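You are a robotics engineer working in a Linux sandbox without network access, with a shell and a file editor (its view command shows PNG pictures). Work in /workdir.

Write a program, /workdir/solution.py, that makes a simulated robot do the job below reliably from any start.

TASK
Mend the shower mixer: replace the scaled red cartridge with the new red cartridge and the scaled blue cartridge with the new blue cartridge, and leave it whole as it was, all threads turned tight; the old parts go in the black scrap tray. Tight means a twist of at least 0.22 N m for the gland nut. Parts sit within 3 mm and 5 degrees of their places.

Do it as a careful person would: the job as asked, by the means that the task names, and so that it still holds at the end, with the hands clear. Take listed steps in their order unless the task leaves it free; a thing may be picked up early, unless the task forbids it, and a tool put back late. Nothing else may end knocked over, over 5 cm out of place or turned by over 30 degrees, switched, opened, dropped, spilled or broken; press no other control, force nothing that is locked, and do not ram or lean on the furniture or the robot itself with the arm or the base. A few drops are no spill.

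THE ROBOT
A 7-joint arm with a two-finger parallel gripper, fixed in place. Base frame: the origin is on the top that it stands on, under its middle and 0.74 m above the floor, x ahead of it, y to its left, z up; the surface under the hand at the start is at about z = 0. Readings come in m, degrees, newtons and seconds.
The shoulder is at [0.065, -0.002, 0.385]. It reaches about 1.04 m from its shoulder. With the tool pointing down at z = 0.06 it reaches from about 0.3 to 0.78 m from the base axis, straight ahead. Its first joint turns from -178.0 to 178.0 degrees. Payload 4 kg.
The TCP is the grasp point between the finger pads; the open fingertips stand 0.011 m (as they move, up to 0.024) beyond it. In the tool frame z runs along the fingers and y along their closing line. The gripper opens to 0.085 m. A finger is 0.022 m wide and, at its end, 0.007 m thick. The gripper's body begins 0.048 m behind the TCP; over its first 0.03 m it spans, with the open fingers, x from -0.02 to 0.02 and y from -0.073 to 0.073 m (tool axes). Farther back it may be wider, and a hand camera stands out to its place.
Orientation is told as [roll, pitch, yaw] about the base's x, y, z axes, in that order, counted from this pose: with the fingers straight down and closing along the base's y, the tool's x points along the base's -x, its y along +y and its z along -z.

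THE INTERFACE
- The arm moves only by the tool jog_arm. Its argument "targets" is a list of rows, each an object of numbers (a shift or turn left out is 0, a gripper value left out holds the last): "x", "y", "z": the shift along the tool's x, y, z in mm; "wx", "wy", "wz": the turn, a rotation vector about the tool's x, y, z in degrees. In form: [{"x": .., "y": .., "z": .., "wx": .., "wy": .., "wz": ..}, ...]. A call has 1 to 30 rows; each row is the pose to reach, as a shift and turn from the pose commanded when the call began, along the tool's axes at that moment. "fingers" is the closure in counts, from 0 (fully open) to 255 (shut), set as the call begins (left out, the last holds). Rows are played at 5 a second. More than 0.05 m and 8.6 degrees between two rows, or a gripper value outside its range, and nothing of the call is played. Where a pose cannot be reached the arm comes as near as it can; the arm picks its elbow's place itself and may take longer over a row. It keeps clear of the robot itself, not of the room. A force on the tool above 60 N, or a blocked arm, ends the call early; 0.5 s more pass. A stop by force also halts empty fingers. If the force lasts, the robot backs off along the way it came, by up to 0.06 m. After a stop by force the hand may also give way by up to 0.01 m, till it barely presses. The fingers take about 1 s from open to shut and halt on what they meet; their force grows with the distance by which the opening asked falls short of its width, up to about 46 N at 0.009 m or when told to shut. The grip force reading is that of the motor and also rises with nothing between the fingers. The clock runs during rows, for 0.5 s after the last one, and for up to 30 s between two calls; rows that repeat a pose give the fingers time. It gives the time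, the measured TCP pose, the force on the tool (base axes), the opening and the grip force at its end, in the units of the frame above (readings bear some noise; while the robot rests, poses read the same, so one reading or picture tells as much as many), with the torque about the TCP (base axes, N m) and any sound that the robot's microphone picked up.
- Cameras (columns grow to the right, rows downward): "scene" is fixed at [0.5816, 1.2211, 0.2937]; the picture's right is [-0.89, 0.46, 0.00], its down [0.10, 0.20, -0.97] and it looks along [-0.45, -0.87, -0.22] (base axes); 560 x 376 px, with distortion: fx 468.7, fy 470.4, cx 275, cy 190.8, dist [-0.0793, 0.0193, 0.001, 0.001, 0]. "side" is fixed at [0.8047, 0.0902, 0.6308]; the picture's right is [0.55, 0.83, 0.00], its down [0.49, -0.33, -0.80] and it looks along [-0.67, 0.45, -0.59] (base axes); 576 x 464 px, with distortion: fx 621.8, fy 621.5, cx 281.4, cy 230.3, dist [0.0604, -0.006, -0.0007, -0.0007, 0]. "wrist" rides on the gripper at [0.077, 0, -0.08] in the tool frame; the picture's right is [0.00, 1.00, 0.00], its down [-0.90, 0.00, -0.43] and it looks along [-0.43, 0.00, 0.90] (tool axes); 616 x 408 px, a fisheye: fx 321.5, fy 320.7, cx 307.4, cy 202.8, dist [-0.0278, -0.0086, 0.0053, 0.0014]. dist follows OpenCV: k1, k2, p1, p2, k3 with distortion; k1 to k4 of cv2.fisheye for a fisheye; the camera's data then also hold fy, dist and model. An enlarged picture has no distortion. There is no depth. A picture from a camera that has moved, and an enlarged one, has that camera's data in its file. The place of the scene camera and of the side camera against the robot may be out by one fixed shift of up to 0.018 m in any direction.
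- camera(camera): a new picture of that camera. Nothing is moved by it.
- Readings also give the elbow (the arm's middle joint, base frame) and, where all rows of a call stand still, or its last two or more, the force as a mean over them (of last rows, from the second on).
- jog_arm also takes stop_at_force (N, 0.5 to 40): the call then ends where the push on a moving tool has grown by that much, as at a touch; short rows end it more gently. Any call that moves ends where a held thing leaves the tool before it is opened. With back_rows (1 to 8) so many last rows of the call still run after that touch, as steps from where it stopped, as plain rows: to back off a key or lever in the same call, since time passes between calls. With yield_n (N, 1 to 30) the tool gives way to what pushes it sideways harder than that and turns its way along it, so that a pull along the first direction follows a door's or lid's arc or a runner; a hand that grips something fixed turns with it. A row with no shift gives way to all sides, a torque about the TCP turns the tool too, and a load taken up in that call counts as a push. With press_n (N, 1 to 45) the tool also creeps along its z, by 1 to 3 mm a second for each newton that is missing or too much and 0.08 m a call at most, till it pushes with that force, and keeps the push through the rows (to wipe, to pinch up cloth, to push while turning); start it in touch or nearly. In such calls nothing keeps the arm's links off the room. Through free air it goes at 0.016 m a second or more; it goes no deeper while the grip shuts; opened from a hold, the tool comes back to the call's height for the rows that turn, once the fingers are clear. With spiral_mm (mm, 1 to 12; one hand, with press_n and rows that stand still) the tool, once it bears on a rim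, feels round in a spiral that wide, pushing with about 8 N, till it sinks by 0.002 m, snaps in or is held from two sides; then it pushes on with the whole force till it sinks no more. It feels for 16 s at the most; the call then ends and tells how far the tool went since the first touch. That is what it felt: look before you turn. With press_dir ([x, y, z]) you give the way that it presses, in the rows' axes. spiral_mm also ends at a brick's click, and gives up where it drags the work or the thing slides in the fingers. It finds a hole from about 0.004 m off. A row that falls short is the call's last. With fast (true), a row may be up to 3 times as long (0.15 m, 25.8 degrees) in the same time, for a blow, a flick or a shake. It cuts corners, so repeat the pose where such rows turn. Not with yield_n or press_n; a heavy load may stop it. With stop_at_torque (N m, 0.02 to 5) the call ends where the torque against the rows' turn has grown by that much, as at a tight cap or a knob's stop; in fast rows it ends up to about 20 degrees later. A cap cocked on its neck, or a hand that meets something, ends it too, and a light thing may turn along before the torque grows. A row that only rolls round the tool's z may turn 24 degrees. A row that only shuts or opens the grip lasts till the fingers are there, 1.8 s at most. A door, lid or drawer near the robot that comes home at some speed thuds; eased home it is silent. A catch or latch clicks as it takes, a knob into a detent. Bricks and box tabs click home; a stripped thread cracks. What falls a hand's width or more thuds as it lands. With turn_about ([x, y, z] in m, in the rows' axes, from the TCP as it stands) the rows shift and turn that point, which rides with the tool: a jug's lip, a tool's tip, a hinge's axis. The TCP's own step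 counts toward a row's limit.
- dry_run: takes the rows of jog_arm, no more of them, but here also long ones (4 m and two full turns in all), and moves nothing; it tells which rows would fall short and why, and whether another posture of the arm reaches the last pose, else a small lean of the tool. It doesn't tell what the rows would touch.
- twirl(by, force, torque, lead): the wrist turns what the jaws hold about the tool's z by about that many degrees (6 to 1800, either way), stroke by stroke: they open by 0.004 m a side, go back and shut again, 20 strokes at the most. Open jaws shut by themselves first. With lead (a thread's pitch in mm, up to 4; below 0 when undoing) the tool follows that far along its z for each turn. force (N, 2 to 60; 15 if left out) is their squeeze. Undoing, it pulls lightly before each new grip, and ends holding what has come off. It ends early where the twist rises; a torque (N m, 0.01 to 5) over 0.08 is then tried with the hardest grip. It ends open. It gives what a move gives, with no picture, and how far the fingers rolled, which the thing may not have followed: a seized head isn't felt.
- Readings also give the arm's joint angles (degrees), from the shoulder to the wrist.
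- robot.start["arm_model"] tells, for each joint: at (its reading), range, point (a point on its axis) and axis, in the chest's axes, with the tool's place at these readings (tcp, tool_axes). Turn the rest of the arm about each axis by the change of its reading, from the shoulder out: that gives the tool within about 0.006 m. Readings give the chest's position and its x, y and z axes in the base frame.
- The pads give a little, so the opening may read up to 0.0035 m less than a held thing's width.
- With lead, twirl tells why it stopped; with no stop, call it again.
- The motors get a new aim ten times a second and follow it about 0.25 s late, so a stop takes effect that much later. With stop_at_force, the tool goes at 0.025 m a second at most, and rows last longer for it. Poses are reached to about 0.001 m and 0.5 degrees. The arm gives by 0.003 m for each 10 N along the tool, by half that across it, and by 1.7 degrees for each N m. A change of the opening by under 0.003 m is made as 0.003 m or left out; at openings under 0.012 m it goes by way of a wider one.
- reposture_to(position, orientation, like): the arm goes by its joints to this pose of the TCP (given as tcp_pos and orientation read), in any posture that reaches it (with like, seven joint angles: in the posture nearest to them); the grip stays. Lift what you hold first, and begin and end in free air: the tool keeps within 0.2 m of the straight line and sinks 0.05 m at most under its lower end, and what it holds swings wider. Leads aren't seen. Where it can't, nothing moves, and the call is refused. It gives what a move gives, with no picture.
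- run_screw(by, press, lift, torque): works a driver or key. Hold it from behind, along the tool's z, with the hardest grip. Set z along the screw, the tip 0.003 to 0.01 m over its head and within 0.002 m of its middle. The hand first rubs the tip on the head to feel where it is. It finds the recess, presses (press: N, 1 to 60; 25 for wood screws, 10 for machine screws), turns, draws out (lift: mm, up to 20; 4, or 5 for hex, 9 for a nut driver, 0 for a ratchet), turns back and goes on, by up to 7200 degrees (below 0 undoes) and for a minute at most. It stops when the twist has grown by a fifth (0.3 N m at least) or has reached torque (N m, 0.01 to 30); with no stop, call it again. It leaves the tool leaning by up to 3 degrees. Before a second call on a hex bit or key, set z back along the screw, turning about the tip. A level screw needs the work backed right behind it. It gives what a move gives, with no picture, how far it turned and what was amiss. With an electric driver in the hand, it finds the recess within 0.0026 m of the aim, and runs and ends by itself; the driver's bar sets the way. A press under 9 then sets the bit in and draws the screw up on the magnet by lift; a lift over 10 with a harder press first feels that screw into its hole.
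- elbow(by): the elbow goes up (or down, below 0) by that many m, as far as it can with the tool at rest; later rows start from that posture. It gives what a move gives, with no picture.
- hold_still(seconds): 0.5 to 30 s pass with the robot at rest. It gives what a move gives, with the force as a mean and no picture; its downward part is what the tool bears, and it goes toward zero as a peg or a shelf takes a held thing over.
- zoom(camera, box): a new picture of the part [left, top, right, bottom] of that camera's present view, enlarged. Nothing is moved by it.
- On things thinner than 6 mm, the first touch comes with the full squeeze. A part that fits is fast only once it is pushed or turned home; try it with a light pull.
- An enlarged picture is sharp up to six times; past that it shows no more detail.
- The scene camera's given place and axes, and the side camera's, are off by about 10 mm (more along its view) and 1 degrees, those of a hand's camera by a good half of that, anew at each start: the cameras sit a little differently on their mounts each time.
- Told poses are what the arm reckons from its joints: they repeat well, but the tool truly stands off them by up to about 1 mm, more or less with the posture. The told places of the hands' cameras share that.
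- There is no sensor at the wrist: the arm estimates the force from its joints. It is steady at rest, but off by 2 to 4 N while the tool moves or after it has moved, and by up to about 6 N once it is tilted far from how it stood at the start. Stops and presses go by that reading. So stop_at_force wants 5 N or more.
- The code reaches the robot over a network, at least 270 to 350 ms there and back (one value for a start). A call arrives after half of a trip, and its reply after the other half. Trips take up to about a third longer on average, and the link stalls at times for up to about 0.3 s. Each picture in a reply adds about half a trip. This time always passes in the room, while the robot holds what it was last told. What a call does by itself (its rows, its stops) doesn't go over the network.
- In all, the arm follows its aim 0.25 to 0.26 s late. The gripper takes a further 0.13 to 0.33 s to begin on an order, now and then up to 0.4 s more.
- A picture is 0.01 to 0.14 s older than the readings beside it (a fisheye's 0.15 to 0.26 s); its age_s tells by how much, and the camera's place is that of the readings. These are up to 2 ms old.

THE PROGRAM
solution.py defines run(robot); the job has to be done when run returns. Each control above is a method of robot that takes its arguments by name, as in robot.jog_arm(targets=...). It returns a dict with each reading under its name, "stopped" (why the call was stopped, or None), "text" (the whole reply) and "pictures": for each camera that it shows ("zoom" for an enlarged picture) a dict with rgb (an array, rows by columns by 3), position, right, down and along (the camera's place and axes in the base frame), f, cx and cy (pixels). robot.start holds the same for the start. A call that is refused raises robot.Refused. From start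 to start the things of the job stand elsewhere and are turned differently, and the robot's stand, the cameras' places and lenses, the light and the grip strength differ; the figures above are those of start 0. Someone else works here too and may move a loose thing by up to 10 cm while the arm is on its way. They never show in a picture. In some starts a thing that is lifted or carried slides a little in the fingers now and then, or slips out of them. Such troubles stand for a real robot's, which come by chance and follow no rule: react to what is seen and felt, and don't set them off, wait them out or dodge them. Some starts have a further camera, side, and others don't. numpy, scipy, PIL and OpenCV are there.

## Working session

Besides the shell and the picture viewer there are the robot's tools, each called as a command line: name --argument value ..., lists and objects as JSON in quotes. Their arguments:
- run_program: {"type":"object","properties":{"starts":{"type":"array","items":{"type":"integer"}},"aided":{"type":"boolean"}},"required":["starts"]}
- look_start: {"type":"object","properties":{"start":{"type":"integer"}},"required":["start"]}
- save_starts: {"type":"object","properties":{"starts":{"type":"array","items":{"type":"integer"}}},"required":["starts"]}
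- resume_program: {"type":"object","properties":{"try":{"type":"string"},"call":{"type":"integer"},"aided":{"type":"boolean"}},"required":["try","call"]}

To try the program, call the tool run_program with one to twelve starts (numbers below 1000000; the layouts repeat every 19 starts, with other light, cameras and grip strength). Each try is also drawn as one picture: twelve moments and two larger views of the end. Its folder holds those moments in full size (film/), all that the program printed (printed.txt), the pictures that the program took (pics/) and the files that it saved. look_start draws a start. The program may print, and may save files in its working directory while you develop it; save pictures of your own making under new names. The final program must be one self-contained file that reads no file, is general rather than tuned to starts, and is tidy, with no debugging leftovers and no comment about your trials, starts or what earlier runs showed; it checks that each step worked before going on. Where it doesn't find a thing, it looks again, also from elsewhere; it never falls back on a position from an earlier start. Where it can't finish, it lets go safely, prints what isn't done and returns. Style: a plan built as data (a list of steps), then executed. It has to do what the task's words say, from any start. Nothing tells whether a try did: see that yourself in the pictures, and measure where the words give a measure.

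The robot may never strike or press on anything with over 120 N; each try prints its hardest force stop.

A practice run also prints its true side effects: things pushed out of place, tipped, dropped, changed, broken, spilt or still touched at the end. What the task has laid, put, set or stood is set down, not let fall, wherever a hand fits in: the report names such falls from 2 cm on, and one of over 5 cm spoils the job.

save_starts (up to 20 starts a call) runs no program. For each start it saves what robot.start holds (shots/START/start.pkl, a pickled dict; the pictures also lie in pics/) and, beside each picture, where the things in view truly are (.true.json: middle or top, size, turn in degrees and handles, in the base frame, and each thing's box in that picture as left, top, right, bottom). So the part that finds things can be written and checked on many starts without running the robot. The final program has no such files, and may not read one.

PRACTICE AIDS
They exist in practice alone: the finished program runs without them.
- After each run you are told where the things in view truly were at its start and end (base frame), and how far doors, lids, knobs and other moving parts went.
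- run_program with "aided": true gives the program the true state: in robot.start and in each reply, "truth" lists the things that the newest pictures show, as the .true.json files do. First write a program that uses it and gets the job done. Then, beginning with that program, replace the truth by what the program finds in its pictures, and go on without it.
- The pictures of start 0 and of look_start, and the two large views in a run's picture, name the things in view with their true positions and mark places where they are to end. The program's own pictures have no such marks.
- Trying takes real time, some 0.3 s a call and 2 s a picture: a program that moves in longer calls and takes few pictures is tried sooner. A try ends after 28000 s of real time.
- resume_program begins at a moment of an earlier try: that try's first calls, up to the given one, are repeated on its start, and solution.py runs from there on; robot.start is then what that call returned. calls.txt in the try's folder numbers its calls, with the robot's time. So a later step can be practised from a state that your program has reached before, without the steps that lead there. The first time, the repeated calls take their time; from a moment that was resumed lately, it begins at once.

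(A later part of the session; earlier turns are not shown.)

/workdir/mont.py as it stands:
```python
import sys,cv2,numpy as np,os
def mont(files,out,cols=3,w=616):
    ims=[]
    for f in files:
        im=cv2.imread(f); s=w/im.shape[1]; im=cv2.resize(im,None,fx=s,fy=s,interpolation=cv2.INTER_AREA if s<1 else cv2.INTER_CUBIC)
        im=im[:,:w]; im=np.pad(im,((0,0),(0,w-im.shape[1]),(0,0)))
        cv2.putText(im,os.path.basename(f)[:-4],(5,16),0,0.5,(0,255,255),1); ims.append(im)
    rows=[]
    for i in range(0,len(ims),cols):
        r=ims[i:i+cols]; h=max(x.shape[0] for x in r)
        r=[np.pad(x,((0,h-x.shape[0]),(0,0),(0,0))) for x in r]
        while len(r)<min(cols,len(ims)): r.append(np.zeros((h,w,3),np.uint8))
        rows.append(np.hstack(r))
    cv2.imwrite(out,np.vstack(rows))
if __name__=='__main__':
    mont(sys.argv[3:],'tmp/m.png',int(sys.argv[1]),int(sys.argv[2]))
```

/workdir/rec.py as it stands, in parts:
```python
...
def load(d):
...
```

```bash
cd /workdir; sed -n '/^# *EXP/,$p' solution.py | head -5; wc -l solution.py; tail -n 220 solution.py; ls runs/008_start0 runs/009_start12; ls shots
```

```text
284 solution.py
    return shift(z=by) @ pose


def at_height(pose, z):
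    return raised(pose, z - pose[2, 3])


def standing(x, y, z=0.0, yaw=0.0):
    return shift(x, y, z) @ turn(z=yaw)


def hand_pose(point, yaw, lean=0.0):
    """Fingers down at a point with the camera towards yaw; they lean towards the camera's side."""
    return shift(*point) @ turn(z=yaw) @ turn(x=180) @ turn(y=lean)


# ---------------------------------------------------------------- the arm

SHOULDER = np.array([0.06, 0.0, 0.385])
UPPER_ARM, FOREARM, WRIST_TO_TCP = 0.4208, 0.3143, 0.3095
FULL_OPENING = 0.085


class Trouble(Exception):
    """A step did not work out as planned."""


def azimuth(point):
    return heading(np.asarray(point)[:2] - SHOULDER[:2])


def posture(pose):
    """For the elbow-up posture: the stretch in m, the wrist's bend and the last joint's angle."""
    along = pose[:3, 2]
    reach = pose[:3, 3] - WRIST_TO_TCP * along - SHOULDER
    stretch = np.linalg.norm(reach)
    line = reach / stretch
    above = unit(UP - line * line[2])
    cosine = np.clip((FOREARM ** 2 + stretch ** 2 - UPPER_ARM ** 2) / (2 * FOREARM * stretch), -1, 1)
    forearm = cosine * line - np.sqrt(1 - cosine ** 2) * above
    hinge = unit(np.cross(forearm, along))
    roll = np.degrees(np.arctan2(hinge @ pose[:3, 0], -hinge @ pose[:3, 1]))
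    return stretch, angle(forearm, along), roll


def reachable(pose, roll_limit=155):
    stretch, bend, roll = posture(pose)
    wrist = pose[:3, 3] - WRIST_TO_TCP * pose[:3, 2]
    return (0.265 < stretch < 0.731 and 14 < bend < 110 and abs(roll) < roll_limit
            and np.linalg.norm(wrist[:2] - SHOULDER[:2]) > 0.24)


def finger_reach(opening):
    """How far the fingertips stand beyond the TCP."""
    link, shut = 0.0574, -0.101
    sine = shut + opening / 2 / link
    return 0.024 + link * (np.sqrt(1 - sine ** 2) - np.sqrt(1 - shut ** 2))


def glide(start, end, step=0.045, degrees=13.0):
    """Poses along a straight line that ease in and out, and turn the way the last joint allows."""
    roll0, roll1 = posture(start)[2], posture(end)[2]
    swing = rotvec(inverse(start @ turn(z=roll0)) @ end @ turn(z=roll1))
    bend = np.linalg.norm(swing) + abs(roll1 - roll0)
    if np.linalg.norm(rotvec(inverse(start) @ end)) < 12:
        roll0 = roll1 = 0.0
        swing = rotvec(inverse(start) @ end)
        bend = np.linalg.norm(swing)
    count = int(np.ceil(max(distance(start, end) / step, bend / degrees, 1e-6)))
    weights = np.array([1.0]) if count < 2 else np.r_[0.5, np.ones(count - 1), 0.5]
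    poses = []
    for s in np.cumsum(weights) / weights.sum():
        pose = start @ turn(z=roll0) @ turn(*(swing * s)) @ turn(z=-(roll0 + s * (roll1 - roll0)))
        pose[:3, 3] = start[:3, 3] + s * (end[:3, 3] - start[:3, 3])
        poses.append(pose)
    return poses


class Arm:
    """Moves the robot by poses in the base frame and keeps track of the commanded pose."""

    def __init__(self, robot):
        self.robot = robot
        self.read(robot.start)
        self.aim = self.pose.copy()

    def read(self, reply):
        self.reply = reply
        self.pose = shift(*reply["tcp_pos"])
        self.pose[:3, :3] = (Rotation.from_euler("xyz", reply["orientation"], degrees=True).as_matrix()
                             @ np.diag([-1.0, 1.0, -1.0]))
        self.gap = reply["finger_gap"]
        self.force = np.array(reply.get("mean force", reply["force"]))
        self.torque = np.array(reply["torque"])
        self.heard = str(reply.get("heard", ""))

    def play(self, poses, **options):
        """Runs through the poses; tells whether a force or a twist stopped the arm on the way."""
        for first in range(0, len(poses), 30):
            start, chunk = self.aim, poses[first:first + 30]
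            rows = []
            for pose in chunk:
                step = inverse(start) @ pose
                values = np.r_[step[:3, 3] * 1000, rotvec(step)]
                rows.append(dict(zip(("x", "y", "z", "wx", "wy", "wz"), map(float, values))))
            self.read(self.robot.jog_arm(targets=rows, **options))
            if "out of reach" in self.reply["text"]:
                self.aim = self.pose.copy()
                raise Trouble("a pose was out of reach")
            if self.reply["stopped"]:
                self.aim = self.nearest([start] + chunk)
                return True
            self.aim = self.pose.copy() if "press_n" in options else chunk[-1]
        return False

    def nearest(self, poses):
        """The pose on a path that lies closest to where the tool has stopped."""
        def offset(a, b):
            step = inverse(a) @ b
            return np.r_[step[:3, 3], rotvec(step) * 0.002]

        best = None
        for a, b in zip(poses, poses[1:]):
            line, here = offset(a, b), offset(a, self.pose)
            s = np.clip(line @ here / max(line @ line, 1e-12), 0, 1)
            miss = np.linalg.norm(here - s * line)
            if best is None or miss < best[0]:
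                best = miss, a @ shift(*(s * line[:3])) @ turn(*(s * line[3:] / 0.002))
        return best[1] if best[0] < 0.004 else self.pose.copy()

    def move(self, *goals, step=0.045):
        """Through free air along straight lines."""
        poses, here = [], self.aim
        for goal in goals:
            if poses:
                poses.append(here)
            poses += glide(here, goal, step)
            here = goal
        if self.play(poses, fast=True):
            raise Trouble("the arm met something: " + str(self.reply["stopped"]))
        error = inverse(self.aim) @ self.pose
        self.aim = self.aim @ shift(*(0.3 * error[:3, 3])) @ turn(*(0.3 * rotvec(error)))

    def grip(self, opening):
        counts = int(np.clip(round(255 * (1 - opening / FULL_OPENING)), 0, 255))
        self.read(self.robot.jog_arm(targets=[{}], fingers=counts))


def P(*a):
    with open('log.txt','a') as f: print(*a,file=f)
def run(robot):
    a=Arm(robot); T={}
    def log(tag):
        r=a.reply; P(tag,r['t'],np.round(a.pose[:3,3]*1000,1),'e',np.round((a.pose-a.aim)[:3,3]*1000,1),'yaw',r['orientation'][2],'F',r['force'],'Tz',r['torque'][2],'gap',r['finger_gap'],'q',[round(r['joint angles'][i]) for i in (0,2,6)],(r['stopped'] or '')[:40],a.heard)
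    def pic(*n):
        r=robot.camera(camera='wrist')
        if n: P('     ',[(t['name'][:10],t.get('centre'),t.get('yaw'),t.get('tilt')) for t in r['truth'] if any(k in t['name'] for k in n)])
    def zoom(box=(188,120,428,360)): robot.zoom(camera='wrist',box=list(box))
    def slow(dz,step=.002,**k):
        n=int(np.ceil(abs(dz)/step)); return a.play([raised(a.aim,dz*(i+1)/n) for i in range(n)],**k)
    def stroke(deg,lead,rate=15,**k):
        n=int(np.ceil(abs(deg)/rate)); s=a.aim
        return a.play([s@turn(z=deg*(i+1)/n)@shift(z=lead*deg/360*(i+1)/n) for i in range(n)],**k)
    M=np.array([.159,.518,0]); u=direction(91); red=M-.05*u; blue=M+.05*u
    H=lambda p,z,yaw: hand_pose([p[0],p[1],z],yaw)
    a.move(at_height(a.aim,0.38),H([.25,.5],.38,40)); log('start')
    park=[[.30,.47],[.30,.57]]
    for h,q in zip((red,blue),park):
        a.move(H(h,.16,1)); pic(); a.move(H(h,.11,1)); a.grip(0); log('handle'); 
        a.move(H(h,.15,1),step=.01); pic(); zoom(); a.move(H(q,.15,1),H(q,.03,1)); slow(-.006,stop_at_force=6); log('down'); a.grip(.06); a.move(H(q,.15,1))
    a.grip(.085); a.move(H(M,.15,91)); pic(); a.move(H(M,.088,91)); a.grip(0); a.move(H(M,.135,91),step=.01); pic()
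    Q=[.39,.58]; a.move(H(Q,.135,91),H(Q,.035,91)); slow(-.015,stop_at_force=6); log('plate'); a.grip(.07); a.move(H(Q,.15,91))
    a.move(H(blue,.15,1)); pic(); zoom((250,100,430,280)); a.move(H(blue,.15,-59)); a.move(H(blue,.074,-59)); log('at nut')
    a.grip(0); log('gripped')
    for k in range(4):
        try:
            stroke(-300,.002,stop_at_torque=.7); log('undo')
            if k<3: a.grip(.056); stroke(300,0,22); log('back'); a.grip(0)
        except Trouble: log('TROUBLE'); P(a.reply['text']); return
    slow(.006,stop_at_force=8); log('pull'); a.move(at_height(a.aim,.14),step=.015); pic('nut','body'); 
    stroke(240,0,22); pic(); zoom(); zoom((250,100,370,220)); stroke(-240,0,22)
    a.move(at_height(a.aim,.088),step=.01); slow(-.012,stop_at_force=6); log('on')
    for k in range(4):
        if k==0:
            for j in range(5): stroke(60,.002,stop_at_torque=.3); log('in')
        elif k<3:
            if stroke(300,.002,stop_at_torque=.3): log('stop'); break
            log('in')
        else: break
        a.grip(.056); stroke(-300,0,22); a.grip(0); log('regrip'); pic('nut','body')
    for j in range(28):
        stroke(10,.002,rate=5); log('tight')
        if a.torque[2]>.6: break
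    pic('nut','body'); a.grip(.056); log('open'); pic('nut','body')
    a.move(at_height(a.aim,.15)); a.grip(.07)
    a.move(H(Q,.15,91),H(Q,.0225,91)); a.grip(0); a.move(H(Q,.135,91),H(M,.135,91)); pic('plate','body','scaled'); slow(-.05,stop_at_force=8); log('plate on'); a.grip(.07); pic('plate','body')
    a.move(H(M,.15,91),H(park[0],.15,1),H(park[0],.027,1)); a.grip(0); a.move(H(park[0],.15,1),H(red,.15,1)); pic('red top','body'); slow(-.03,stop_at_force=8); log('handle')
    for j in range(14):
        slow(-.0015); log('push')
        if a.force[2]>25: break
    pic('red top','body'); slow(.004); a.grip(.06); pic('red top')


import pickle as _pickle, time as _time
class _Rec:
    def __init__(s, robot):
        s._r = robot; s.start = robot.start; s.Refused = robot.Refused; s._f = open('rec.pkl', 'wb'); s._t = _time.time()
        s._put('start', {}, robot.start)
    def _put(s, name, kw, r):
        d = dict(r)
        d['pictures'] = {k: {a: (b if a != 'rgb' else None) for a, b in p.items()} for k, p in r.get('pictures', {}).items()}
        _pickle.dump((name, kw, d, _time.time() - s._t), s._f); s._f.flush()
    def __getattr__(s, name):
        def call(**kw):
            r = getattr(s._r, name)(**kw); s._put(name, kw, r); s.last = r
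            return r
        return call
_run = run
def run(robot):
    _run(_Rec(robot))
runs/008_start0:
calls.txt
film
film.png
pics
printed.txt
rec.pkl
solution.py

runs/009_start12:
calls.txt
film
film.png
log.txt
pics
printed.txt
rec.pkl
solution.py
0
1
10
1000
1001
1002
11
12
13
14
15
16
17
18
19
2
20
21
22
23
28
3
4
41
5
6
7
8
9
```

```bash
cd /workdir; cat runs/009_start12/log.txt | cut -c1-220; ls runs/008_start0/pics runs/009_start12/pics | tr '\n' ' '; python3 mont.py 3 616 $(ls runs/008_start0/pics/*wrist.png)
```

```text
start 3.6 [250.2 500.2 380.2] e [0.1 0.1 0.1] yaw -140.4 F [-0.4, 0.1, -0.1] Tz -0.02 gap 0.0853 q [68, -3, -31]  
handle 10.5 [159.3 467.8 110.2] e [-0.5 -0.   0.2] yaw -178.9 F [0.8, 1.7, 0.8] Tz 0.01 gap 0.0418 q [82, 6, -70]  
down 18.2 [299.6 470.9  27.5] e [-0.1  1.  -0. ] yaw -179.0 F [0.4, 0.6, 0.6] Tz 0.05 gap 0.0418 q [65, 4, -56] stopped in row 3: the force on the tool  
handle 27.8 [158.4 567.7 110.2] e [ 0.3 -0.3  0.3] yaw -179.0 F [0.8, -0.5, 1.5] Tz -0.06 gap 0.0418 q [84, 6, -74]  
down 35.7 [300.2 570.4  28. ] e [0.1 0.3 0. ] yaw -179.0 F [0.7, 0.6, 0.5] Tz 0.08 gap 0.0418 q [70, 6, -62] stopped in row 3: the force on the tool  
plate 56.5 [390.  580.2  20.2] e [0.1 0.4 0.5] yaw -89.2 F [1.0, 0.6, 1.8] Tz 0.06 gap 0.0561 q [55, -15, 22]  
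at nut 67.8 [158.6 568.   73.6] e [ 0.3  0.  -0.3] yaw 121.3 F [1.6, 0.5, 1.8] Tz 0.16 gap 0.0701 q [90, 18, -124]  
gripped 70.6 [158.2 567.7  74. ] e [-0.1 -0.3  0.1] yaw 121.1 F [0.6, 2.7, 1.4] Tz 0.1 gap 0.0387 q [90, 18, -124]  
undo 75.9 [158.2 567.7  75.8] e [-0.1 -0.3  0.3] yaw 61.1 F [2.8, -1.4, 1.3] Tz -0.35 gap 0.0387 q [54, -60, 121]  
back 82.8 [157.7 568.5  76.8] e [-0.6  0.5  1.3] yaw 121.0 F [1.4, 0.8, 0.0] Tz -0.16 gap 0.0564 q [105, 50, -104]  
undo 90.3 [158.4 567.7  77.8] e [ 0.1 -0.3  0.6] yaw 61.4 F [-1.0, 0.7, -1.5] Tz -0.05 gap 0.0387 q [57, -49, 126]  
back 97.1 [157.5 568.1  77.7] e [-0.8  0.1  0.5] yaw 121.1 F [1.5, 1.7, 0.1] Tz -0.07 gap 0.0564 q [106, 54, -101]  
undo 104.7 [158.4 567.6  79.3] e [ 0.1 -0.4  0.4] yaw 61.2 F [-0.4, 0.7, -0.1] Tz -0.14 gap 0.0387 q [59, -43, 129]  
back 111.6 [158.9 567.8  79.8] e [ 0.6 -0.2  0.9] yaw 121.1 F [1.0, 1.5, 1.1] Tz -0.12 gap 0.0564 q [106, 53, -102]  
undo 118.5 [158.3 567.5  80.6] e [ 0.  -0.5  0.1] yaw 61.1 F [0.4, 0.2, 0.3] Tz 0.03 gap 0.0387 q [60, -40, 131]  
pull 120.0 [158.6 567.4  86.8] e [ 0.3 -0.6  0.3] yaw 61.1 F [0.5, 0.2, -2.5] Tz -0.19 gap 0.0387 q [60, -40, 131]  
      [('shower mix', [0.159, 0.518, 0.03], 91.0, 0), ('gland nut', [0.16, 0.468, 0.06], 91.0, 0), ('gland nut', [0.159, 0.568, 0.126], -149.0, 0)]
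on 138.3 [158.7 568.4  85.8] e [0.3 0.4 0. ] yaw 60.9 F [1.1, 0.3, 0.7] Tz 0.05 gap 0.0387 q [54, -57, 123] stopped in row 4: the force on the tool  
in 140.8 [158.5 567.7  85.2] e [ 0.1 -0.3 -0.3] yaw 1.3 F [0.3, 0.2, -1.1] Tz 0.0 gap 0.0387 q [71, -18, 87]  
in 142.5 [158.9 567.8  85. ] e [ 0.5 -0.2 -0.1] yaw -59.1 F [1.3, 1.3, -1.9] Tz -0.15 gap 0.0387 q [80, 0, 41]  
in 145.0 [158.3 568.2  84.8] e [-0.1  0.2 -0. ] yaw -118.8 F [1.2, -0.4, -3.1] Tz -0.13 gap 0.0387 q [89, 16, -5]  
in 147.2 [158.1 567.9  84.1] e [-0.3 -0.1 -0.4] yaw -178.9 F [1.8, -0.7, -0.1] Tz -0.1 gap 0.0387 q [98, 36, -51]  
in 149.0 [158.2 568.1  84.1] e [-0.2  0.1 -0. ] yaw 121.1 F [0.6, 0.5, -0.8] Tz 0.07 gap 0.0387 q [106, 53, -102]  
regrip 157.9 [158.5 568.4  84.4] e [0.1 0.4 0.3] yaw 61.0 F [1.2, 0.0, 0.3] Tz 0.06 gap 0.0391 q [55, -54, 124]  
      [('shower mix', [0.159, 0.518, 0.03], 91.0, 0), ('gland nut', [0.16, 0.468, 0.06], 91.0, 0), ('gland nut', [0.158, 0.568, 0.066], -89.0, 0)]
in 163.8 [157.9 568.2  82.7] e [-0.5  0.2  0.2] yaw 121.0 F [-0.7, 2.8, -0.9] Tz -0.02 gap 0.0387 q [102, 44, -107]  
regrip 172.4 [158.2 567.7  82.9] e [-0.2 -0.3  0.4] yaw 61.1 F [0.8, 0.5, 0.9] Tz -0.09 gap 0.0387 q [57, -49, 126]  
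      [('shower mix', [0.159, 0.518, 0.03], 91.0, 0), ('gland nut', [0.16, 0.468, 0.06], 91.0, 0), ('gland nut', [0.158, 0.568, 0.064], -29.0, 0)]
in 179.5 [158.2 567.7  81. ] e [-0.2 -0.3  0.2] yaw 120.9 F [-1.2, -0.5, -0.1] Tz -0.04 gap 0.0387 q [104, 48, -104]  
regrip 188.4 [158.3 568.   81.4] e [-0.1  0.   0.6] yaw 61.0 F [1.0, -0.2, 0.9] Tz -0.2 gap 0.0387 q [55, -55, 123]  
      [('shower mix', [0.159, 0.518, 0.03], 91.0, 0), ('gland nut', [0.16, 0.468, 0.06], 91.0, 0), ('gland nut', [0.158, 0.568, 0.063], 31.0, 0)]
tight 190.3 [158.4 567.9  81.3] e [-0.  -0.1  0.6] yaw 51.1 F [0.6, 0.5, 2.5] Tz 0.04 gap 0.0387 q [55, -54, 114]  
tight 191.7 [158.4 567.9  81.3] e [-0.  -0.1  0.6] yaw 41.2 F [-0.5, 0.4, 0.5] Tz -0.06 gap 0.0387 q [56, -52, 105]  
tight 193.0 [158.4 567.9  81.2] e [-0.  -0.1  0.6] yaw 30.9 F [1.1, 0.1, 3.2] Tz -0.05 gap 0.0387 q [57, -50, 95]  
tight 194.2 [158.4 567.8  81.2] e [-0.  -0.2  0.6] yaw 21.2 F [1.0, -0.7, 2.9] Tz 0.11 gap 0.0387 q [57, -48, 86]  
tight 195.6 [158.4 567.8  81.1] e [-0.  -0.2  0.6] yaw 11.0 F [1.6, -0.4, 3.5] Tz -0.01 gap 0.0387 q [58, -46, 77]  
tight 196.8 [158.4 567.7  81. ] e [-0.  -0.3  0.5] yaw 1.1 F [0.7, -0.5, 3.4] Tz -0.11 gap 0.0387 q [58, -45, 68]  
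tight 198.1 [158.4 567.7  81. ] e [-0.  -0.3  0.6] yaw -8.9 F [1.8, 0.9, 3.8] Tz -0.06 gap 0.0387 q [59, -43, 59]  
tight 199.4 [158.4 567.6  80.9] e [-0.  -0.4  0.5] yaw -19.0 F [0.8, -0.4, 3.0] Tz 0.13 gap 0.0387 q [60, -41, 50]  
tight 200.7 [158.4 567.6  80.9] e [-0.  -0.4  0.6] yaw -28.7 F [0.5, 0.9, 4.1] Tz -0.02 gap 0.0387 q [61, -39, 42]  
tight 202.0 [158.3 567.6  80.8] e [-0.1 -0.4  0.6] yaw -38.8 F [1.0, 0.9, 4.4] Tz 0.12 gap 0.0387 q [62, -37, 33]  
tight 203.3 [158.3 567.6  80.8] e [-0.1 -0.4  0.6] yaw -48.8 F [1.0, 0.5, 5.1] Tz -0.03 gap 0.0387 q [63, -34, 24]  
tight 204.6 [158.3 567.6  80.7] e [-0.1 -0.4  0.6] yaw -58.9 F [1.7, -0.1, 4.0] Tz -0.15 gap 0.0387 q [64, -32, 16]  
tight 205.9 [158.2 567.6  80.6] e [-0.2 -0.4  0.5] yaw -68.9 F [2.8, 1.1, 1.9] Tz -0.17 gap 0.0387 q [65, -30, 7]  
tight 207.2 [158.3 567.6  80.3] e [-0.1 -0.4  0.3] yaw -78.8 F [2.5, 0.6, 2.8] Tz 0.04 gap 0.0387 q [66, -28, -1]  
tight 208.6 [158.3 567.6  80.3] e [-0.1 -0.4  0.3] yaw -88.8 F [1.7, 0.6, 1.8] Tz 0.0 gap 0.0387 q [66, -26, -10]  
tight 209.9 [158.3 567.6  80.1] e [-0.1 -0.4  0.2] yaw -98.7 F [3.0, -1.3, 2.7] Tz -0.1 gap 0.0387 q [68, -24, -18]  
tight 211.2 [158.2 567.6  79.8] e [-0.2 -0.4 -0.1] yaw -109.2 F [2.2, -1.4, 4.4] Tz -0.17 gap 0.0387 q [69, -21, -27]  
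tight 212.5 [158.3 567.5  79.8] e [-0.1 -0.5 -0. ] yaw -119.1 F [2.1, -0.1, 3.4] Tz -0.05 gap 0.0387 q [70, -19, -35]  
tight 213.8 [158.3 567.6  79.8] e [-0.1 -0.4  0.1] yaw -128.8 F [-0.3, 0.1, 2.7] Tz -0.21 gap 0.0387 q [72, -16, -43]  
tight 215.1 [158.3 567.6  79.7] e [-0.1 -0.4  0. ] yaw -139.1 F [1.6, -0.2, 2.2] Tz -0.1 gap 0.0387 q [73, -14, -51]  
tight 216.4 [158.3 567.6  79.6] e [-0.1 -0.4 -0. ] yaw -148.9 F [0.3, -0.1, 3.8] Tz 0.0 gap 0.0387 q [74, -11, -58]  
tight 217.7 [158.3 567.6  79.5] e [-0.1 -0.4 -0.1] yaw -158.8 F [0.7, -0.5, 2.5] Tz 0.01 gap 0.0387 q [75, -9, -66]  
tight 218.9 [158.3 567.6  79.5] e [-0.1 -0.4 -0. ] yaw -168.8 F [0.8, -1.5, 2.2] Tz -0.05 gap 0.0387 q [77, -6, -74]  
tight 220.2 [158.4 567.6  79.4] e [-0.  -0.4 -0.1] yaw -178.9 F [0.4, 0.3, 1.6] Tz 0.01 gap 0.0387 q [78, -4, -82]  
tight 221.5 [158.4 567.6  79.3] e [-0.  -0.4 -0.1] yaw 171.2 F [2.3, -0.3, 2.5] Tz -0.03 gap 0.0387 q [79, -1, -90]  
tight 222.8 [158.4 567.7  79. ] e [-0.  -0.3 -0.4] yaw 161.0 F [0.4, 0.7, 2.7] Tz 0.01 gap 0.0387 q [80, 0, -99]  
tight 224.1 [158.4 567.7  78.9] e [-0.  -0.3 -0.4] yaw 151.0 F [-0.1, 0.4, 2.7] Tz -0.09 gap 0.0387 q [81, 3, -106]  
tight 225.4 [158.3 567.7  78.9] e [-0.1 -0.3 -0.3] yaw 141.2 F [2.8, -0.9, 3.8] Tz -0.11 gap 0.0387 q [83, 5, -114]  
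      [('shower mix', [0.159, 0.518, 0.03], 91.0, 0), ('gland nut', [0.16, 0.468, 0.06], 91.0, 0), ('gland nut', [0.158, 0.568, 0.061], 111.0, 0)]
open 228.4 [158.4 567.7  78.8] e [-0.  -0.3 -0.4] yaw 141.2 F [1.1, 1.1, 0.2] Tz -0.02 gap 0.0564 q [83, 5, -114]  
      [('shower mix', [0.159, 0.518, 0.03], 91.0, 0), ('gland nut', [0.16, 0.468, 0.06], 91.0, 0), ('gland nut', [0.158, 0.568, 0.061], 111.0, 0)]
      [('shower mix', [0.159, 0.518, 0.03], 91.0, 0), ('cover plat', [0.159, 0.518, 0.117], 91.0, 0), ('scaled blu', [0.158, 0.568, 0.075], 91.0, 0)]
plate on 250.0 [159.  517.6  94.3] e [-0.  -0.3  0. ] yaw -89.0 F [1.1, 0.4, 1.9] Tz 0.28 gap 0.0561 q [67, -21, -8] stopped in row 23: the force on the tool 
      [('shower mix', [0.159, 0.518, 0.03], 91.0, 0), ('cover plat', [0.159, 0.518, 0.077], 91.0, 1)]
      [('shower mix', [0.159, 0.518, 0.03], 91.0, 0), ('red topped', [0.16, 0.468, 0.142], 91.0, 0)]
handle 266.4 [160.2 467.6 119.5] e [ 0.3 -0.3 -0.7] yaw -179.2 F [1.3, 0.8, 0.7] Tz 0.1 gap 0.0418 q [79, 2, -75]  
push 267.6 [160.2 467.5 118.2] e [ 0.3 -0.4 -0.5] yaw -179.2 F [0.5, 0.5, 0.5] Tz 0.04 gap 0.0418 q [79, 2, -75]  
push 268.7 [160.3 467.7 117. ] e [ 0.4 -0.2 -0.1] yaw -179.2 F [0.5, -0.2, 0.8] Tz -0.07 gap 0.0418 q [79, 2, -75]  
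push 269.7 [160.3 467.7 115.8] e [ 0.4 -0.2  0.1] yaw -179.2 F [0.4, -0.1, 0.7] Tz 0.07 gap 0.0418 q [79, 2, -75]  
push 270.8 [160.2 467.4 114.3] e [ 0.3 -0.5  0.1] yaw -179.2 F [-0.2, 0.0, 1.2] Tz 0.06 gap 0.0418 q [79, 2, -75]  
push 271.9 [160.5 467.7 112.9] e [ 0.6 -0.2  0.3] yaw -179.2 F [-0.3, 0.3, 0.5] Tz -0.08 gap 0.0418 q [79, 2, -75]  
push 273.0 [160.1 467.9 111.1] e [ 0.2  0.  -0. ] yaw -179.1 F [0.5, 0.0, 0.5] Tz -0.14 gap 0.0418 q [79, 2, -75]  
push 274.8 [160.4 468.  110.3] e [0.5 0.1 0.6] yaw -179.1 F [0.3, -0.8, 3.6] Tz -0.08 gap 0.0418 q [79, 2, -75]  
push 275.9 [160.3 467.9 110.2] e [0.4 0.  2.1] yaw -179.2 F [0.9, -0.9, 7.1] Tz -0.07 gap 0.0418 q [79, 2, -75]  
push 276.9 [160.4 468.1 110.2] e [0.5 0.2 3.6] yaw -179.2 F [0.1, -2.5, 9.6] Tz -0.06 gap 0.0418 q [79, 2, -75]  
push 278.1 [160.5 468.1 110.1] e [0.6 0.2 5. ] yaw -179.2 F [0.4, -2.9, 13.3] Tz -0.07 gap 0.0418 q [79, 2, -75]  
push 279.1 [160.5 468.2 110.1] e [0.6 0.3 6.5] yaw -179.2 F [0.4, -3.4, 15.2] Tz -0.07 gap 0.0418 q [79, 2, -75]  
push 280.2 [160.6 468.3 110. ] e [0.7 0.4 7.9] yaw -179.2 F [0.1, -4.7, 19.2] Tz -0.07 gap 0.0418 q [79, 2, -75]  
push 281.3 [160.4 467.4 109.1] e [ 0.5 -0.5  8.5] yaw -179.2 F [-0.1, -5.6, 19.1] Tz 0.21 gap 0.0418 q [79, 2, -75]  snap
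push 282.4 [160.4 467.4 109.1] e [ 0.5 -0.5 10. ] yaw -179.2 F [-1.2, -7.3, 23.3] Tz 0.18 gap 0.0418 q [79, 2, -75]  
      [('shower mix', [0.159, 0.518, 0.03], 91.0, 0), ('red topped', [0.16, 0.468, 0.101], 91.0, 0)]
      [('red topped', [0.16, 0.468, 0.101], 91.0, 0)]
runs/008_start0/pics: 000_scene.json 000_scene.png 000_side.json 000_side.png 000_wrist.json 000_wrist.png 005_wrist.json 005_wrist.png 007_wrist.json 007_wrist.png 010_wrist.json 010_wrist.png 014_wrist.json 014_wrist.png 015_zoom.json 015_zoom.png 017_wrist.json 017_wrist.png 018_zoom.json 018_zoom.png 021_wrist.json 021_wrist.png 022_zoom.json 022_zoom.png 025_wrist.json 025_wrist.png 027_wrist.json 027_wrist.png 030_wrist.json 030_wrist.png  runs/009_start12/pics: 000_scene.json 000_scene.png 000_side.json 000_side.png 000_wrist.json 000_wrist.png 004_wrist.json 004_wrist.png 009_wrist.json 009_wrist.png 010_zoom.json 010_zoom.png 018_wrist.json 018_wrist.png 023_wrist.json 023_wrist.png 024_zoom.json 024_zoom.png 033_wrist.json 033_wrist.png 038_wrist.json 038_wrist.png 046_wrist.json 046_wrist.png 047_zoom.json 047_zoom.png 074_wrist.json 074_wrist.png 077_wrist.json 077_wrist.png 078_zoom.json 078_zoom.png 079_zoom.json 079_zoom.png 095_wrist.json 095_wrist.png 101_wrist.json 101_wrist.png 107_wrist.json 107_wrist.png 140_wrist.json 140_wrist.png 142_wrist.json 142_wrist.png 149_wrist.json 149_wrist.png 153_wrist.json 153_wrist.png 157_wrist.json 157_wrist.png 175_wrist.json 175_wrist.png 178_wrist.json 178_wrist.png 
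```

View /workdir/tmp/m.png

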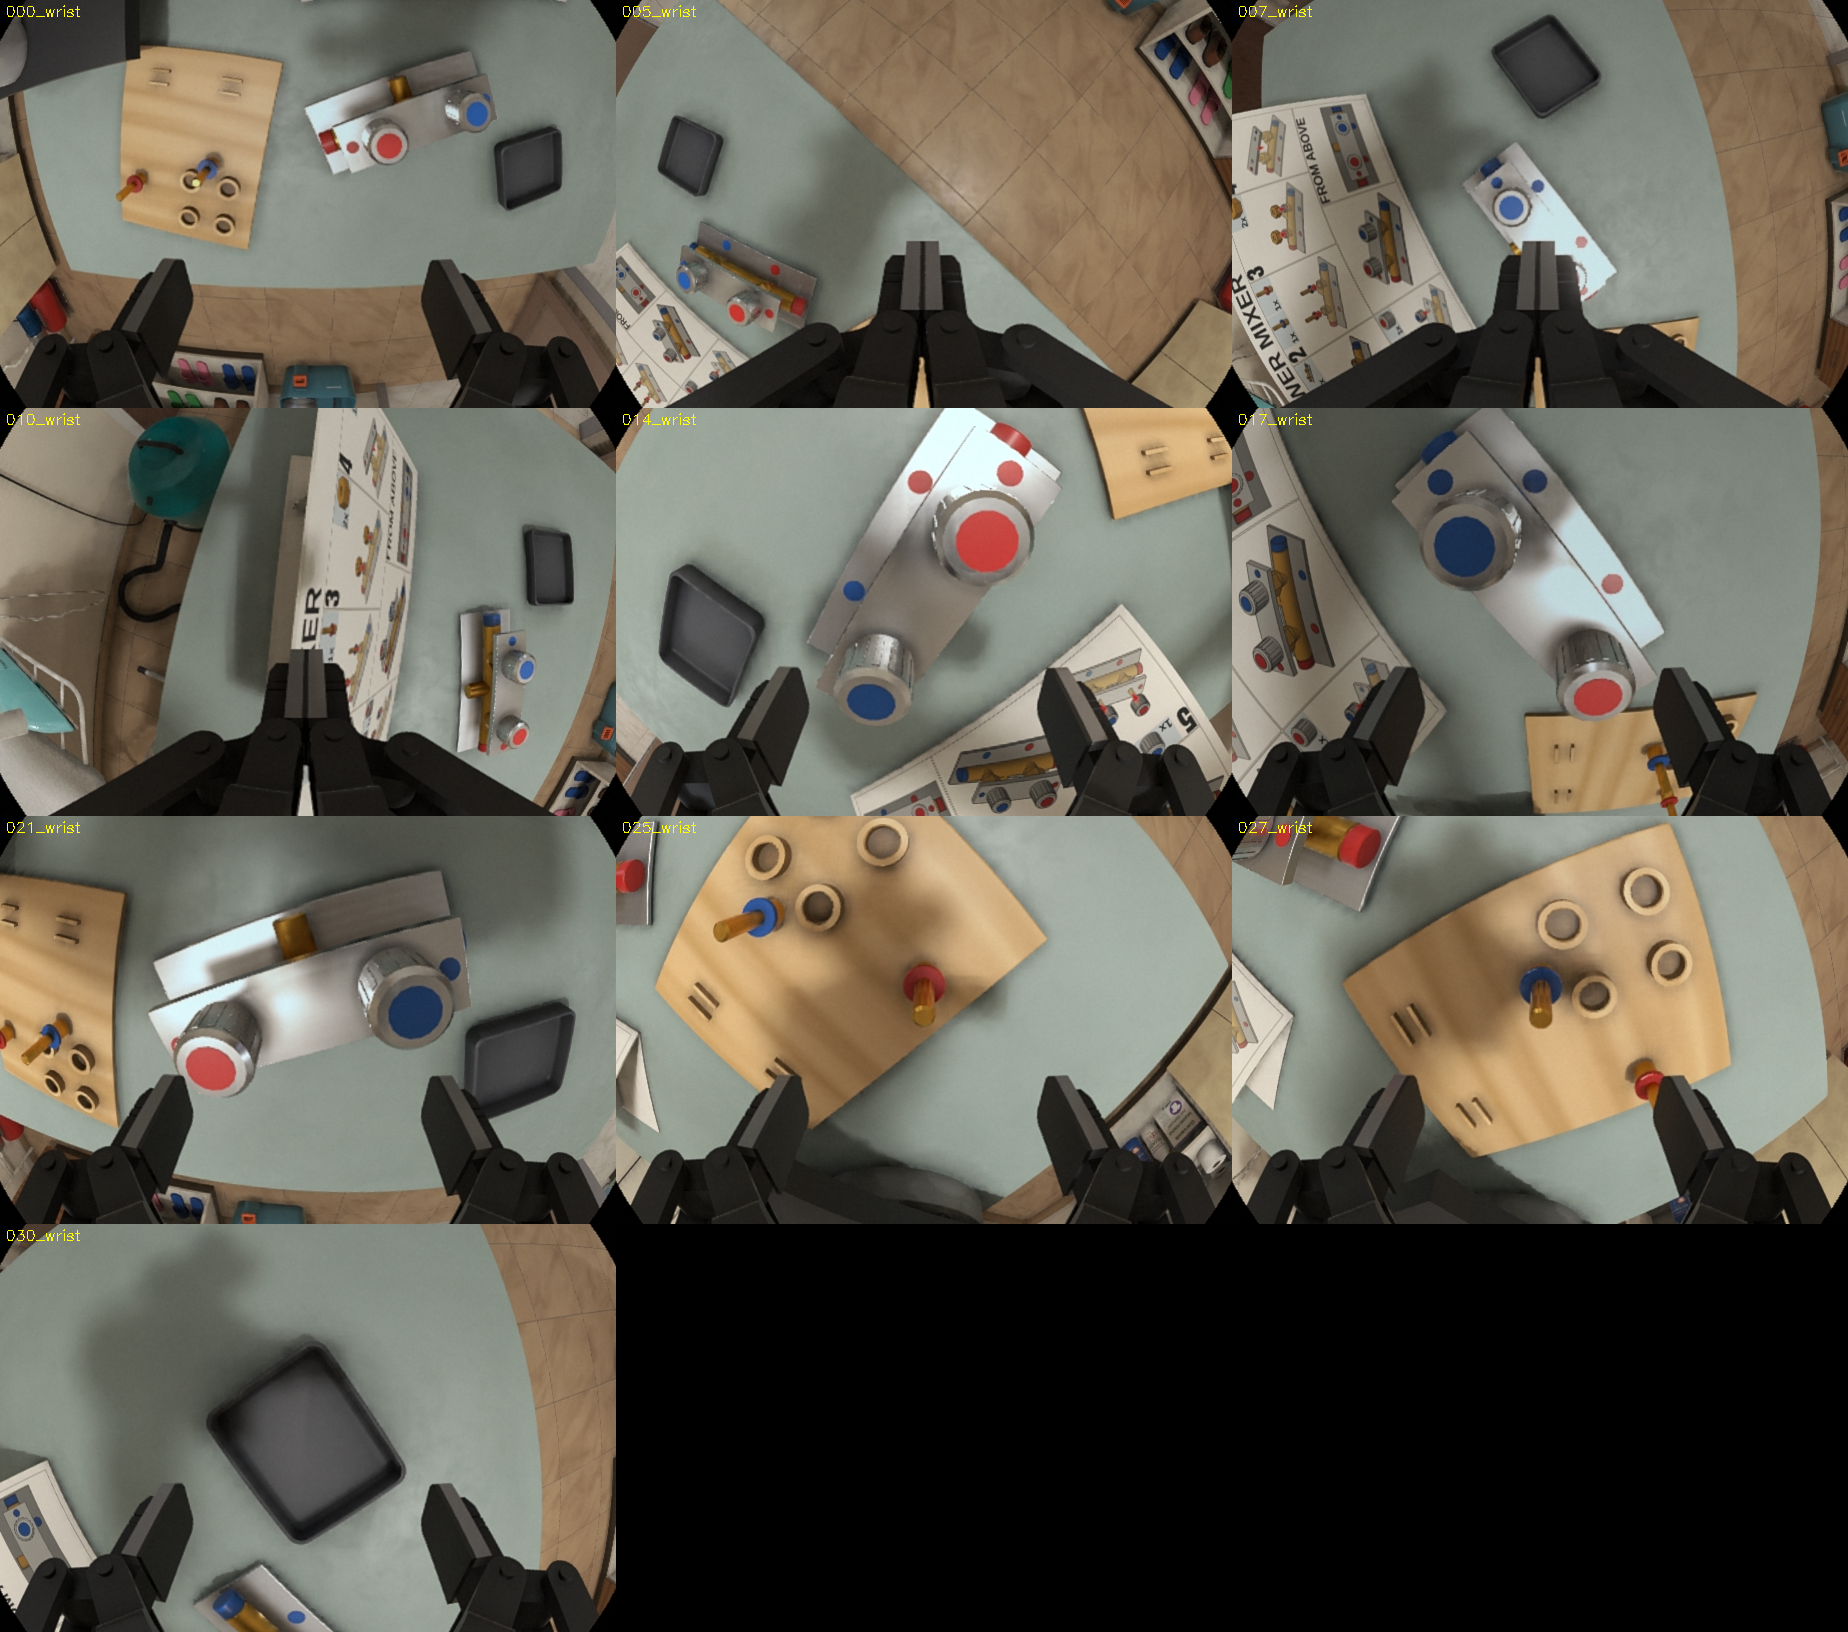

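```bash
cd /workdir; python3 mont.py 4 462 $(ls runs/009_start12/pics/*.png | grep -v 000_); tail -n 75 runs/009_start12/calls.txt | head -12 | cut -c1-200; python3 - <<'E'
import json,glob
for s in range(19):
    T={}
    for f in glob.glob(f'shots/{s}/pics/*.true.json'):
        d=json.load(open(f))
        for t in (d if isinstance(d,list) else d.get('things',d)):
            T[t['name']]=t
    print(s,' | '.join(f"{k[:12]} {v.get('centre',v.get('top'))} y{v.get('yaw')}" for k,v in T.items() if any(w in k for w in ('shower','new','tray','board','leaf','sheet','instr'))))
print(T.keys())
E
```

```text
71 157.9 s jog_arm
72 158.3 s camera
73 163.8 s jog_arm
74 165.3 s jog_arm
75 170.7 s jog_arm
76 172.4 s jog_arm
77 172.7 s camera
78 179.5 s jog_arm
79 181.2 s jog_arm
80 186.5 s jog_arm
81 188.4 s jog_arm
82 188.8 s camera
0 shower mixer [0.2, 0.532, 0.03] y113.0 | new red cart [0.293, 0.158, 0.043] y-48.0 | new blue car [0.274, 0.277, 0.043] y155.0 | black scrap  [0.269, 0.758, 0.004] y109.0 | cartridge bo [0.255, 0.239, 0.01] y77.0 | mixer leafle [-0.071, 0.587, 0.133] y101.0
1 shower mixer [0.556, 0.469, 0.03] y87.0 | new red cart [0.462, 0.176, 0.043] y105.0 | new blue car [0.394, 0.213, 0.043] y-71.0 | black scrap  [0.464, 0.715, 0.004] y77.0 | mixer leafle [0.062, 0.512, 0.133] y82.0
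2 shower mixer [0.461, 0.45, 0.03] y-149.0 | new red cart [0.781, 0.445, 0.043] y-24.0 | new blue car [0.683, 0.376, 0.043] y147.0 | black scrap  [0.228, 0.408, 0.004] y-152.0 | scrap tray [0.228, 0.408, 0.014] y-152.0
3 shower mixer [0.233, 0.524, 0.03] y80.0 | new red cart [0.319, 0.18, 0.043] y-97.0 | new blue car [0.461, 0.323, 0.011] y100.0 | black scrap  [0.24, 0.792, 0.004] y69.0 | mixer leafle [-0.058, 0.565, 0.133] y76.0
4 shower mixer [0.588, 0.11, 0.03] y-177.0 | new red cart [0.888, -0.033, 0.043] y-58.0 | new blue car [0.841, 0.011, 0.043] y-120.0 | black scrap  [0.378, 0.215, 0.004] y145.0 | mixer leafle [0.5, -0.176, 0.133] y127.0 | scrap tray [0.378, 0.215, 0.014] y145.0
5 shower mixer [0.368, 0.478, 0.03] y118.0 | new red cart [0.489, 0.148, 0.043] y119.0 | new blue car [0.522, 0.253, 0.043] y-89.0 | black scrap  [0.415, 0.713, 0.004] y119.0 | mixer leafle [0.024, 0.587, 0.133] y93.0
6 shower mixer [0.414, 0.533, 0.03] y36.0 | new red cart [0.521, 0.165, 0.043] y-132.0 | new blue car [0.537, 0.267, 0.043] y98.0 | black scrap  [0.389, 0.775, 0.004] y85.0 | mixer leafle [0.062, 0.553, 0.133] y101.0 | cartridge bo [0.41, 0.196, 0.01] y97.0 | scrap tray [0.389, 0.775, 0.014] y85.0
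7 shower mixer [0.339, 0.412, 0.03] y75.0 | new red cart [0.346, 0.109, 0.043] y165.0 | new blue car [0.289, 0.174, 0.043] y-67.0 | black scrap  [0.282, 0.661, 0.004] y71.0 | cartridge bo [0.32, 0.134, 0.01] y88.0
8 shower mixer [0.614, 0.018, 0.03] y123.0 | new red cart [0.869, -0.191, 0.043] y-154.0 | new blue car [0.85, -0.12, 0.043] y-124.0 | black scrap  [0.465, 0.205, 0.004] y118.0 | mixer leafle [0.384, -0.141, 0.133] y138.0 | cartridge bo [0.818, -0.2, 0.01] y134.0
9 shower mixer [0.324, 0.459, 0.03] y70.0 | new red cart [0.433, 0.183, 0.043] y14.0 | new blue car [0.479, 0.281, 0.035] y112.0 | black scrap  [0.333, 0.69, 0.004] y62.0 | mixer leafle [0.002, 0.562, 0.133] y87.0 | scrap tray [0.333, 0.69, 0.014] y62.0
10 shower mixer [0.322, 0.437, 0.03] y75.0 | new red cart [0.482, 0.051, 0.043] y40.0 | new blue car [0.4, 0.168, 0.043] y95.0 | black scrap  [0.365, 0.685, 0.004] y86.0 | cartridge bo [0.415, 0.112, 0.01] y83.0
11 shower mixer [0.162, 0.54, 0.03] y87.0 | new red cart [0.405, 0.179, 0.043] y115.0 | new blue car [0.422, 0.338, 0.043] y-118.0 | black scrap  [0.232, 0.763, 0.004] y67.0 | cartridge bo [0.297, 0.234, 0.01] y94.0 | mixer leafle [-0.073, 0.55, 0.133] y75.0
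12 shower mixer [0.159, 0.518, 0.03] y91.0 | new red cart [0.303, 0.157, 0.043] y-120.0 | new blue car [0.355, 0.349, 0.035] y-82.0 | black scrap  [0.176, 0.792, 0.004] y103.0 | mixer leafle [-0.071, 0.576, 0.133] y87.0
13 shower mixer [0.452, 0.49, 0.03] y80.0 | new red cart [0.313, 0.103, 0.043] y46.0 | new blue car [0.485, 0.139, 0.035] y179.0 | black scrap  [0.293, 0.637, 0.004] y89.0 | cartridge bo [0.306, 0.123, 0.01] y78.0 | mixer leafle [0.073, 0.513, 0.133] y97.0 | scrap tray [0.293, 0.637, 0.014] y89.0
14 shower mixer [0.515, 0.489, 0.03] y79.0 | new red cart [0.548, 0.161, 0.043] y-105.0 | new blue car [0.452, 0.269, 0.043] y-99.0 | black scrap  [0.387, 0.786, 0.004] y56.0 | cartridge bo [0.455, 0.22, 0.01] y91.0
15 shower mixer [0.29, 0.483, 0.03] y74.0 | new red cart [0.377, 0.173, 0.043] y-22.0 | new blue car [0.431, 0.228, 0.043] y17.0 | black scrap  [0.373, 0.718, 0.004] y80.0 | mixer leafle [0.016, 0.527, 0.133] y110.0
16 shower mixer [0.393, 0.473, 0.03] y-177.0 | new red cart [0.637, 0.434, 0.043] y-44.0 | new blue car [0.585, 0.563, 0.043] y60.0 | black scrap  [0.15, 0.421, 0.004] y-174.0 | scrap tray [0.15, 0.421, 0.014] y-174.0
17 shower mixer [0.314, 0.521, 0.03] y64.0 | new red cart [0.402, 0.187, 0.043] y153.0 | new blue car [0.411, 0.266, 0.043] y86.0 | black scrap  [0.378, 0.781, 0.004] y96.0 | mixer leafle [0.045, 0.53, 0.133] y98.0
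18 shower mixer [0.482, 0.525, 0.03] y70.0 | new red cart [0.554, 0.156, 0.043] y-113.0 | new blue car [0.58, 0.234, 0.035] y132.0 | black scrap  [0.396, 0.764, 0.004] y61.0 | cartridge bo [0.417, 0.211, 0.01] y89.0
dict_keys(['shower mixer body', 'new red cartridge', 'new blue cartridge', 'cover plate', 'gland nut', 'red topped handle', 'blue topped handle', 'black scrap tray', 'cartridge board'])
```

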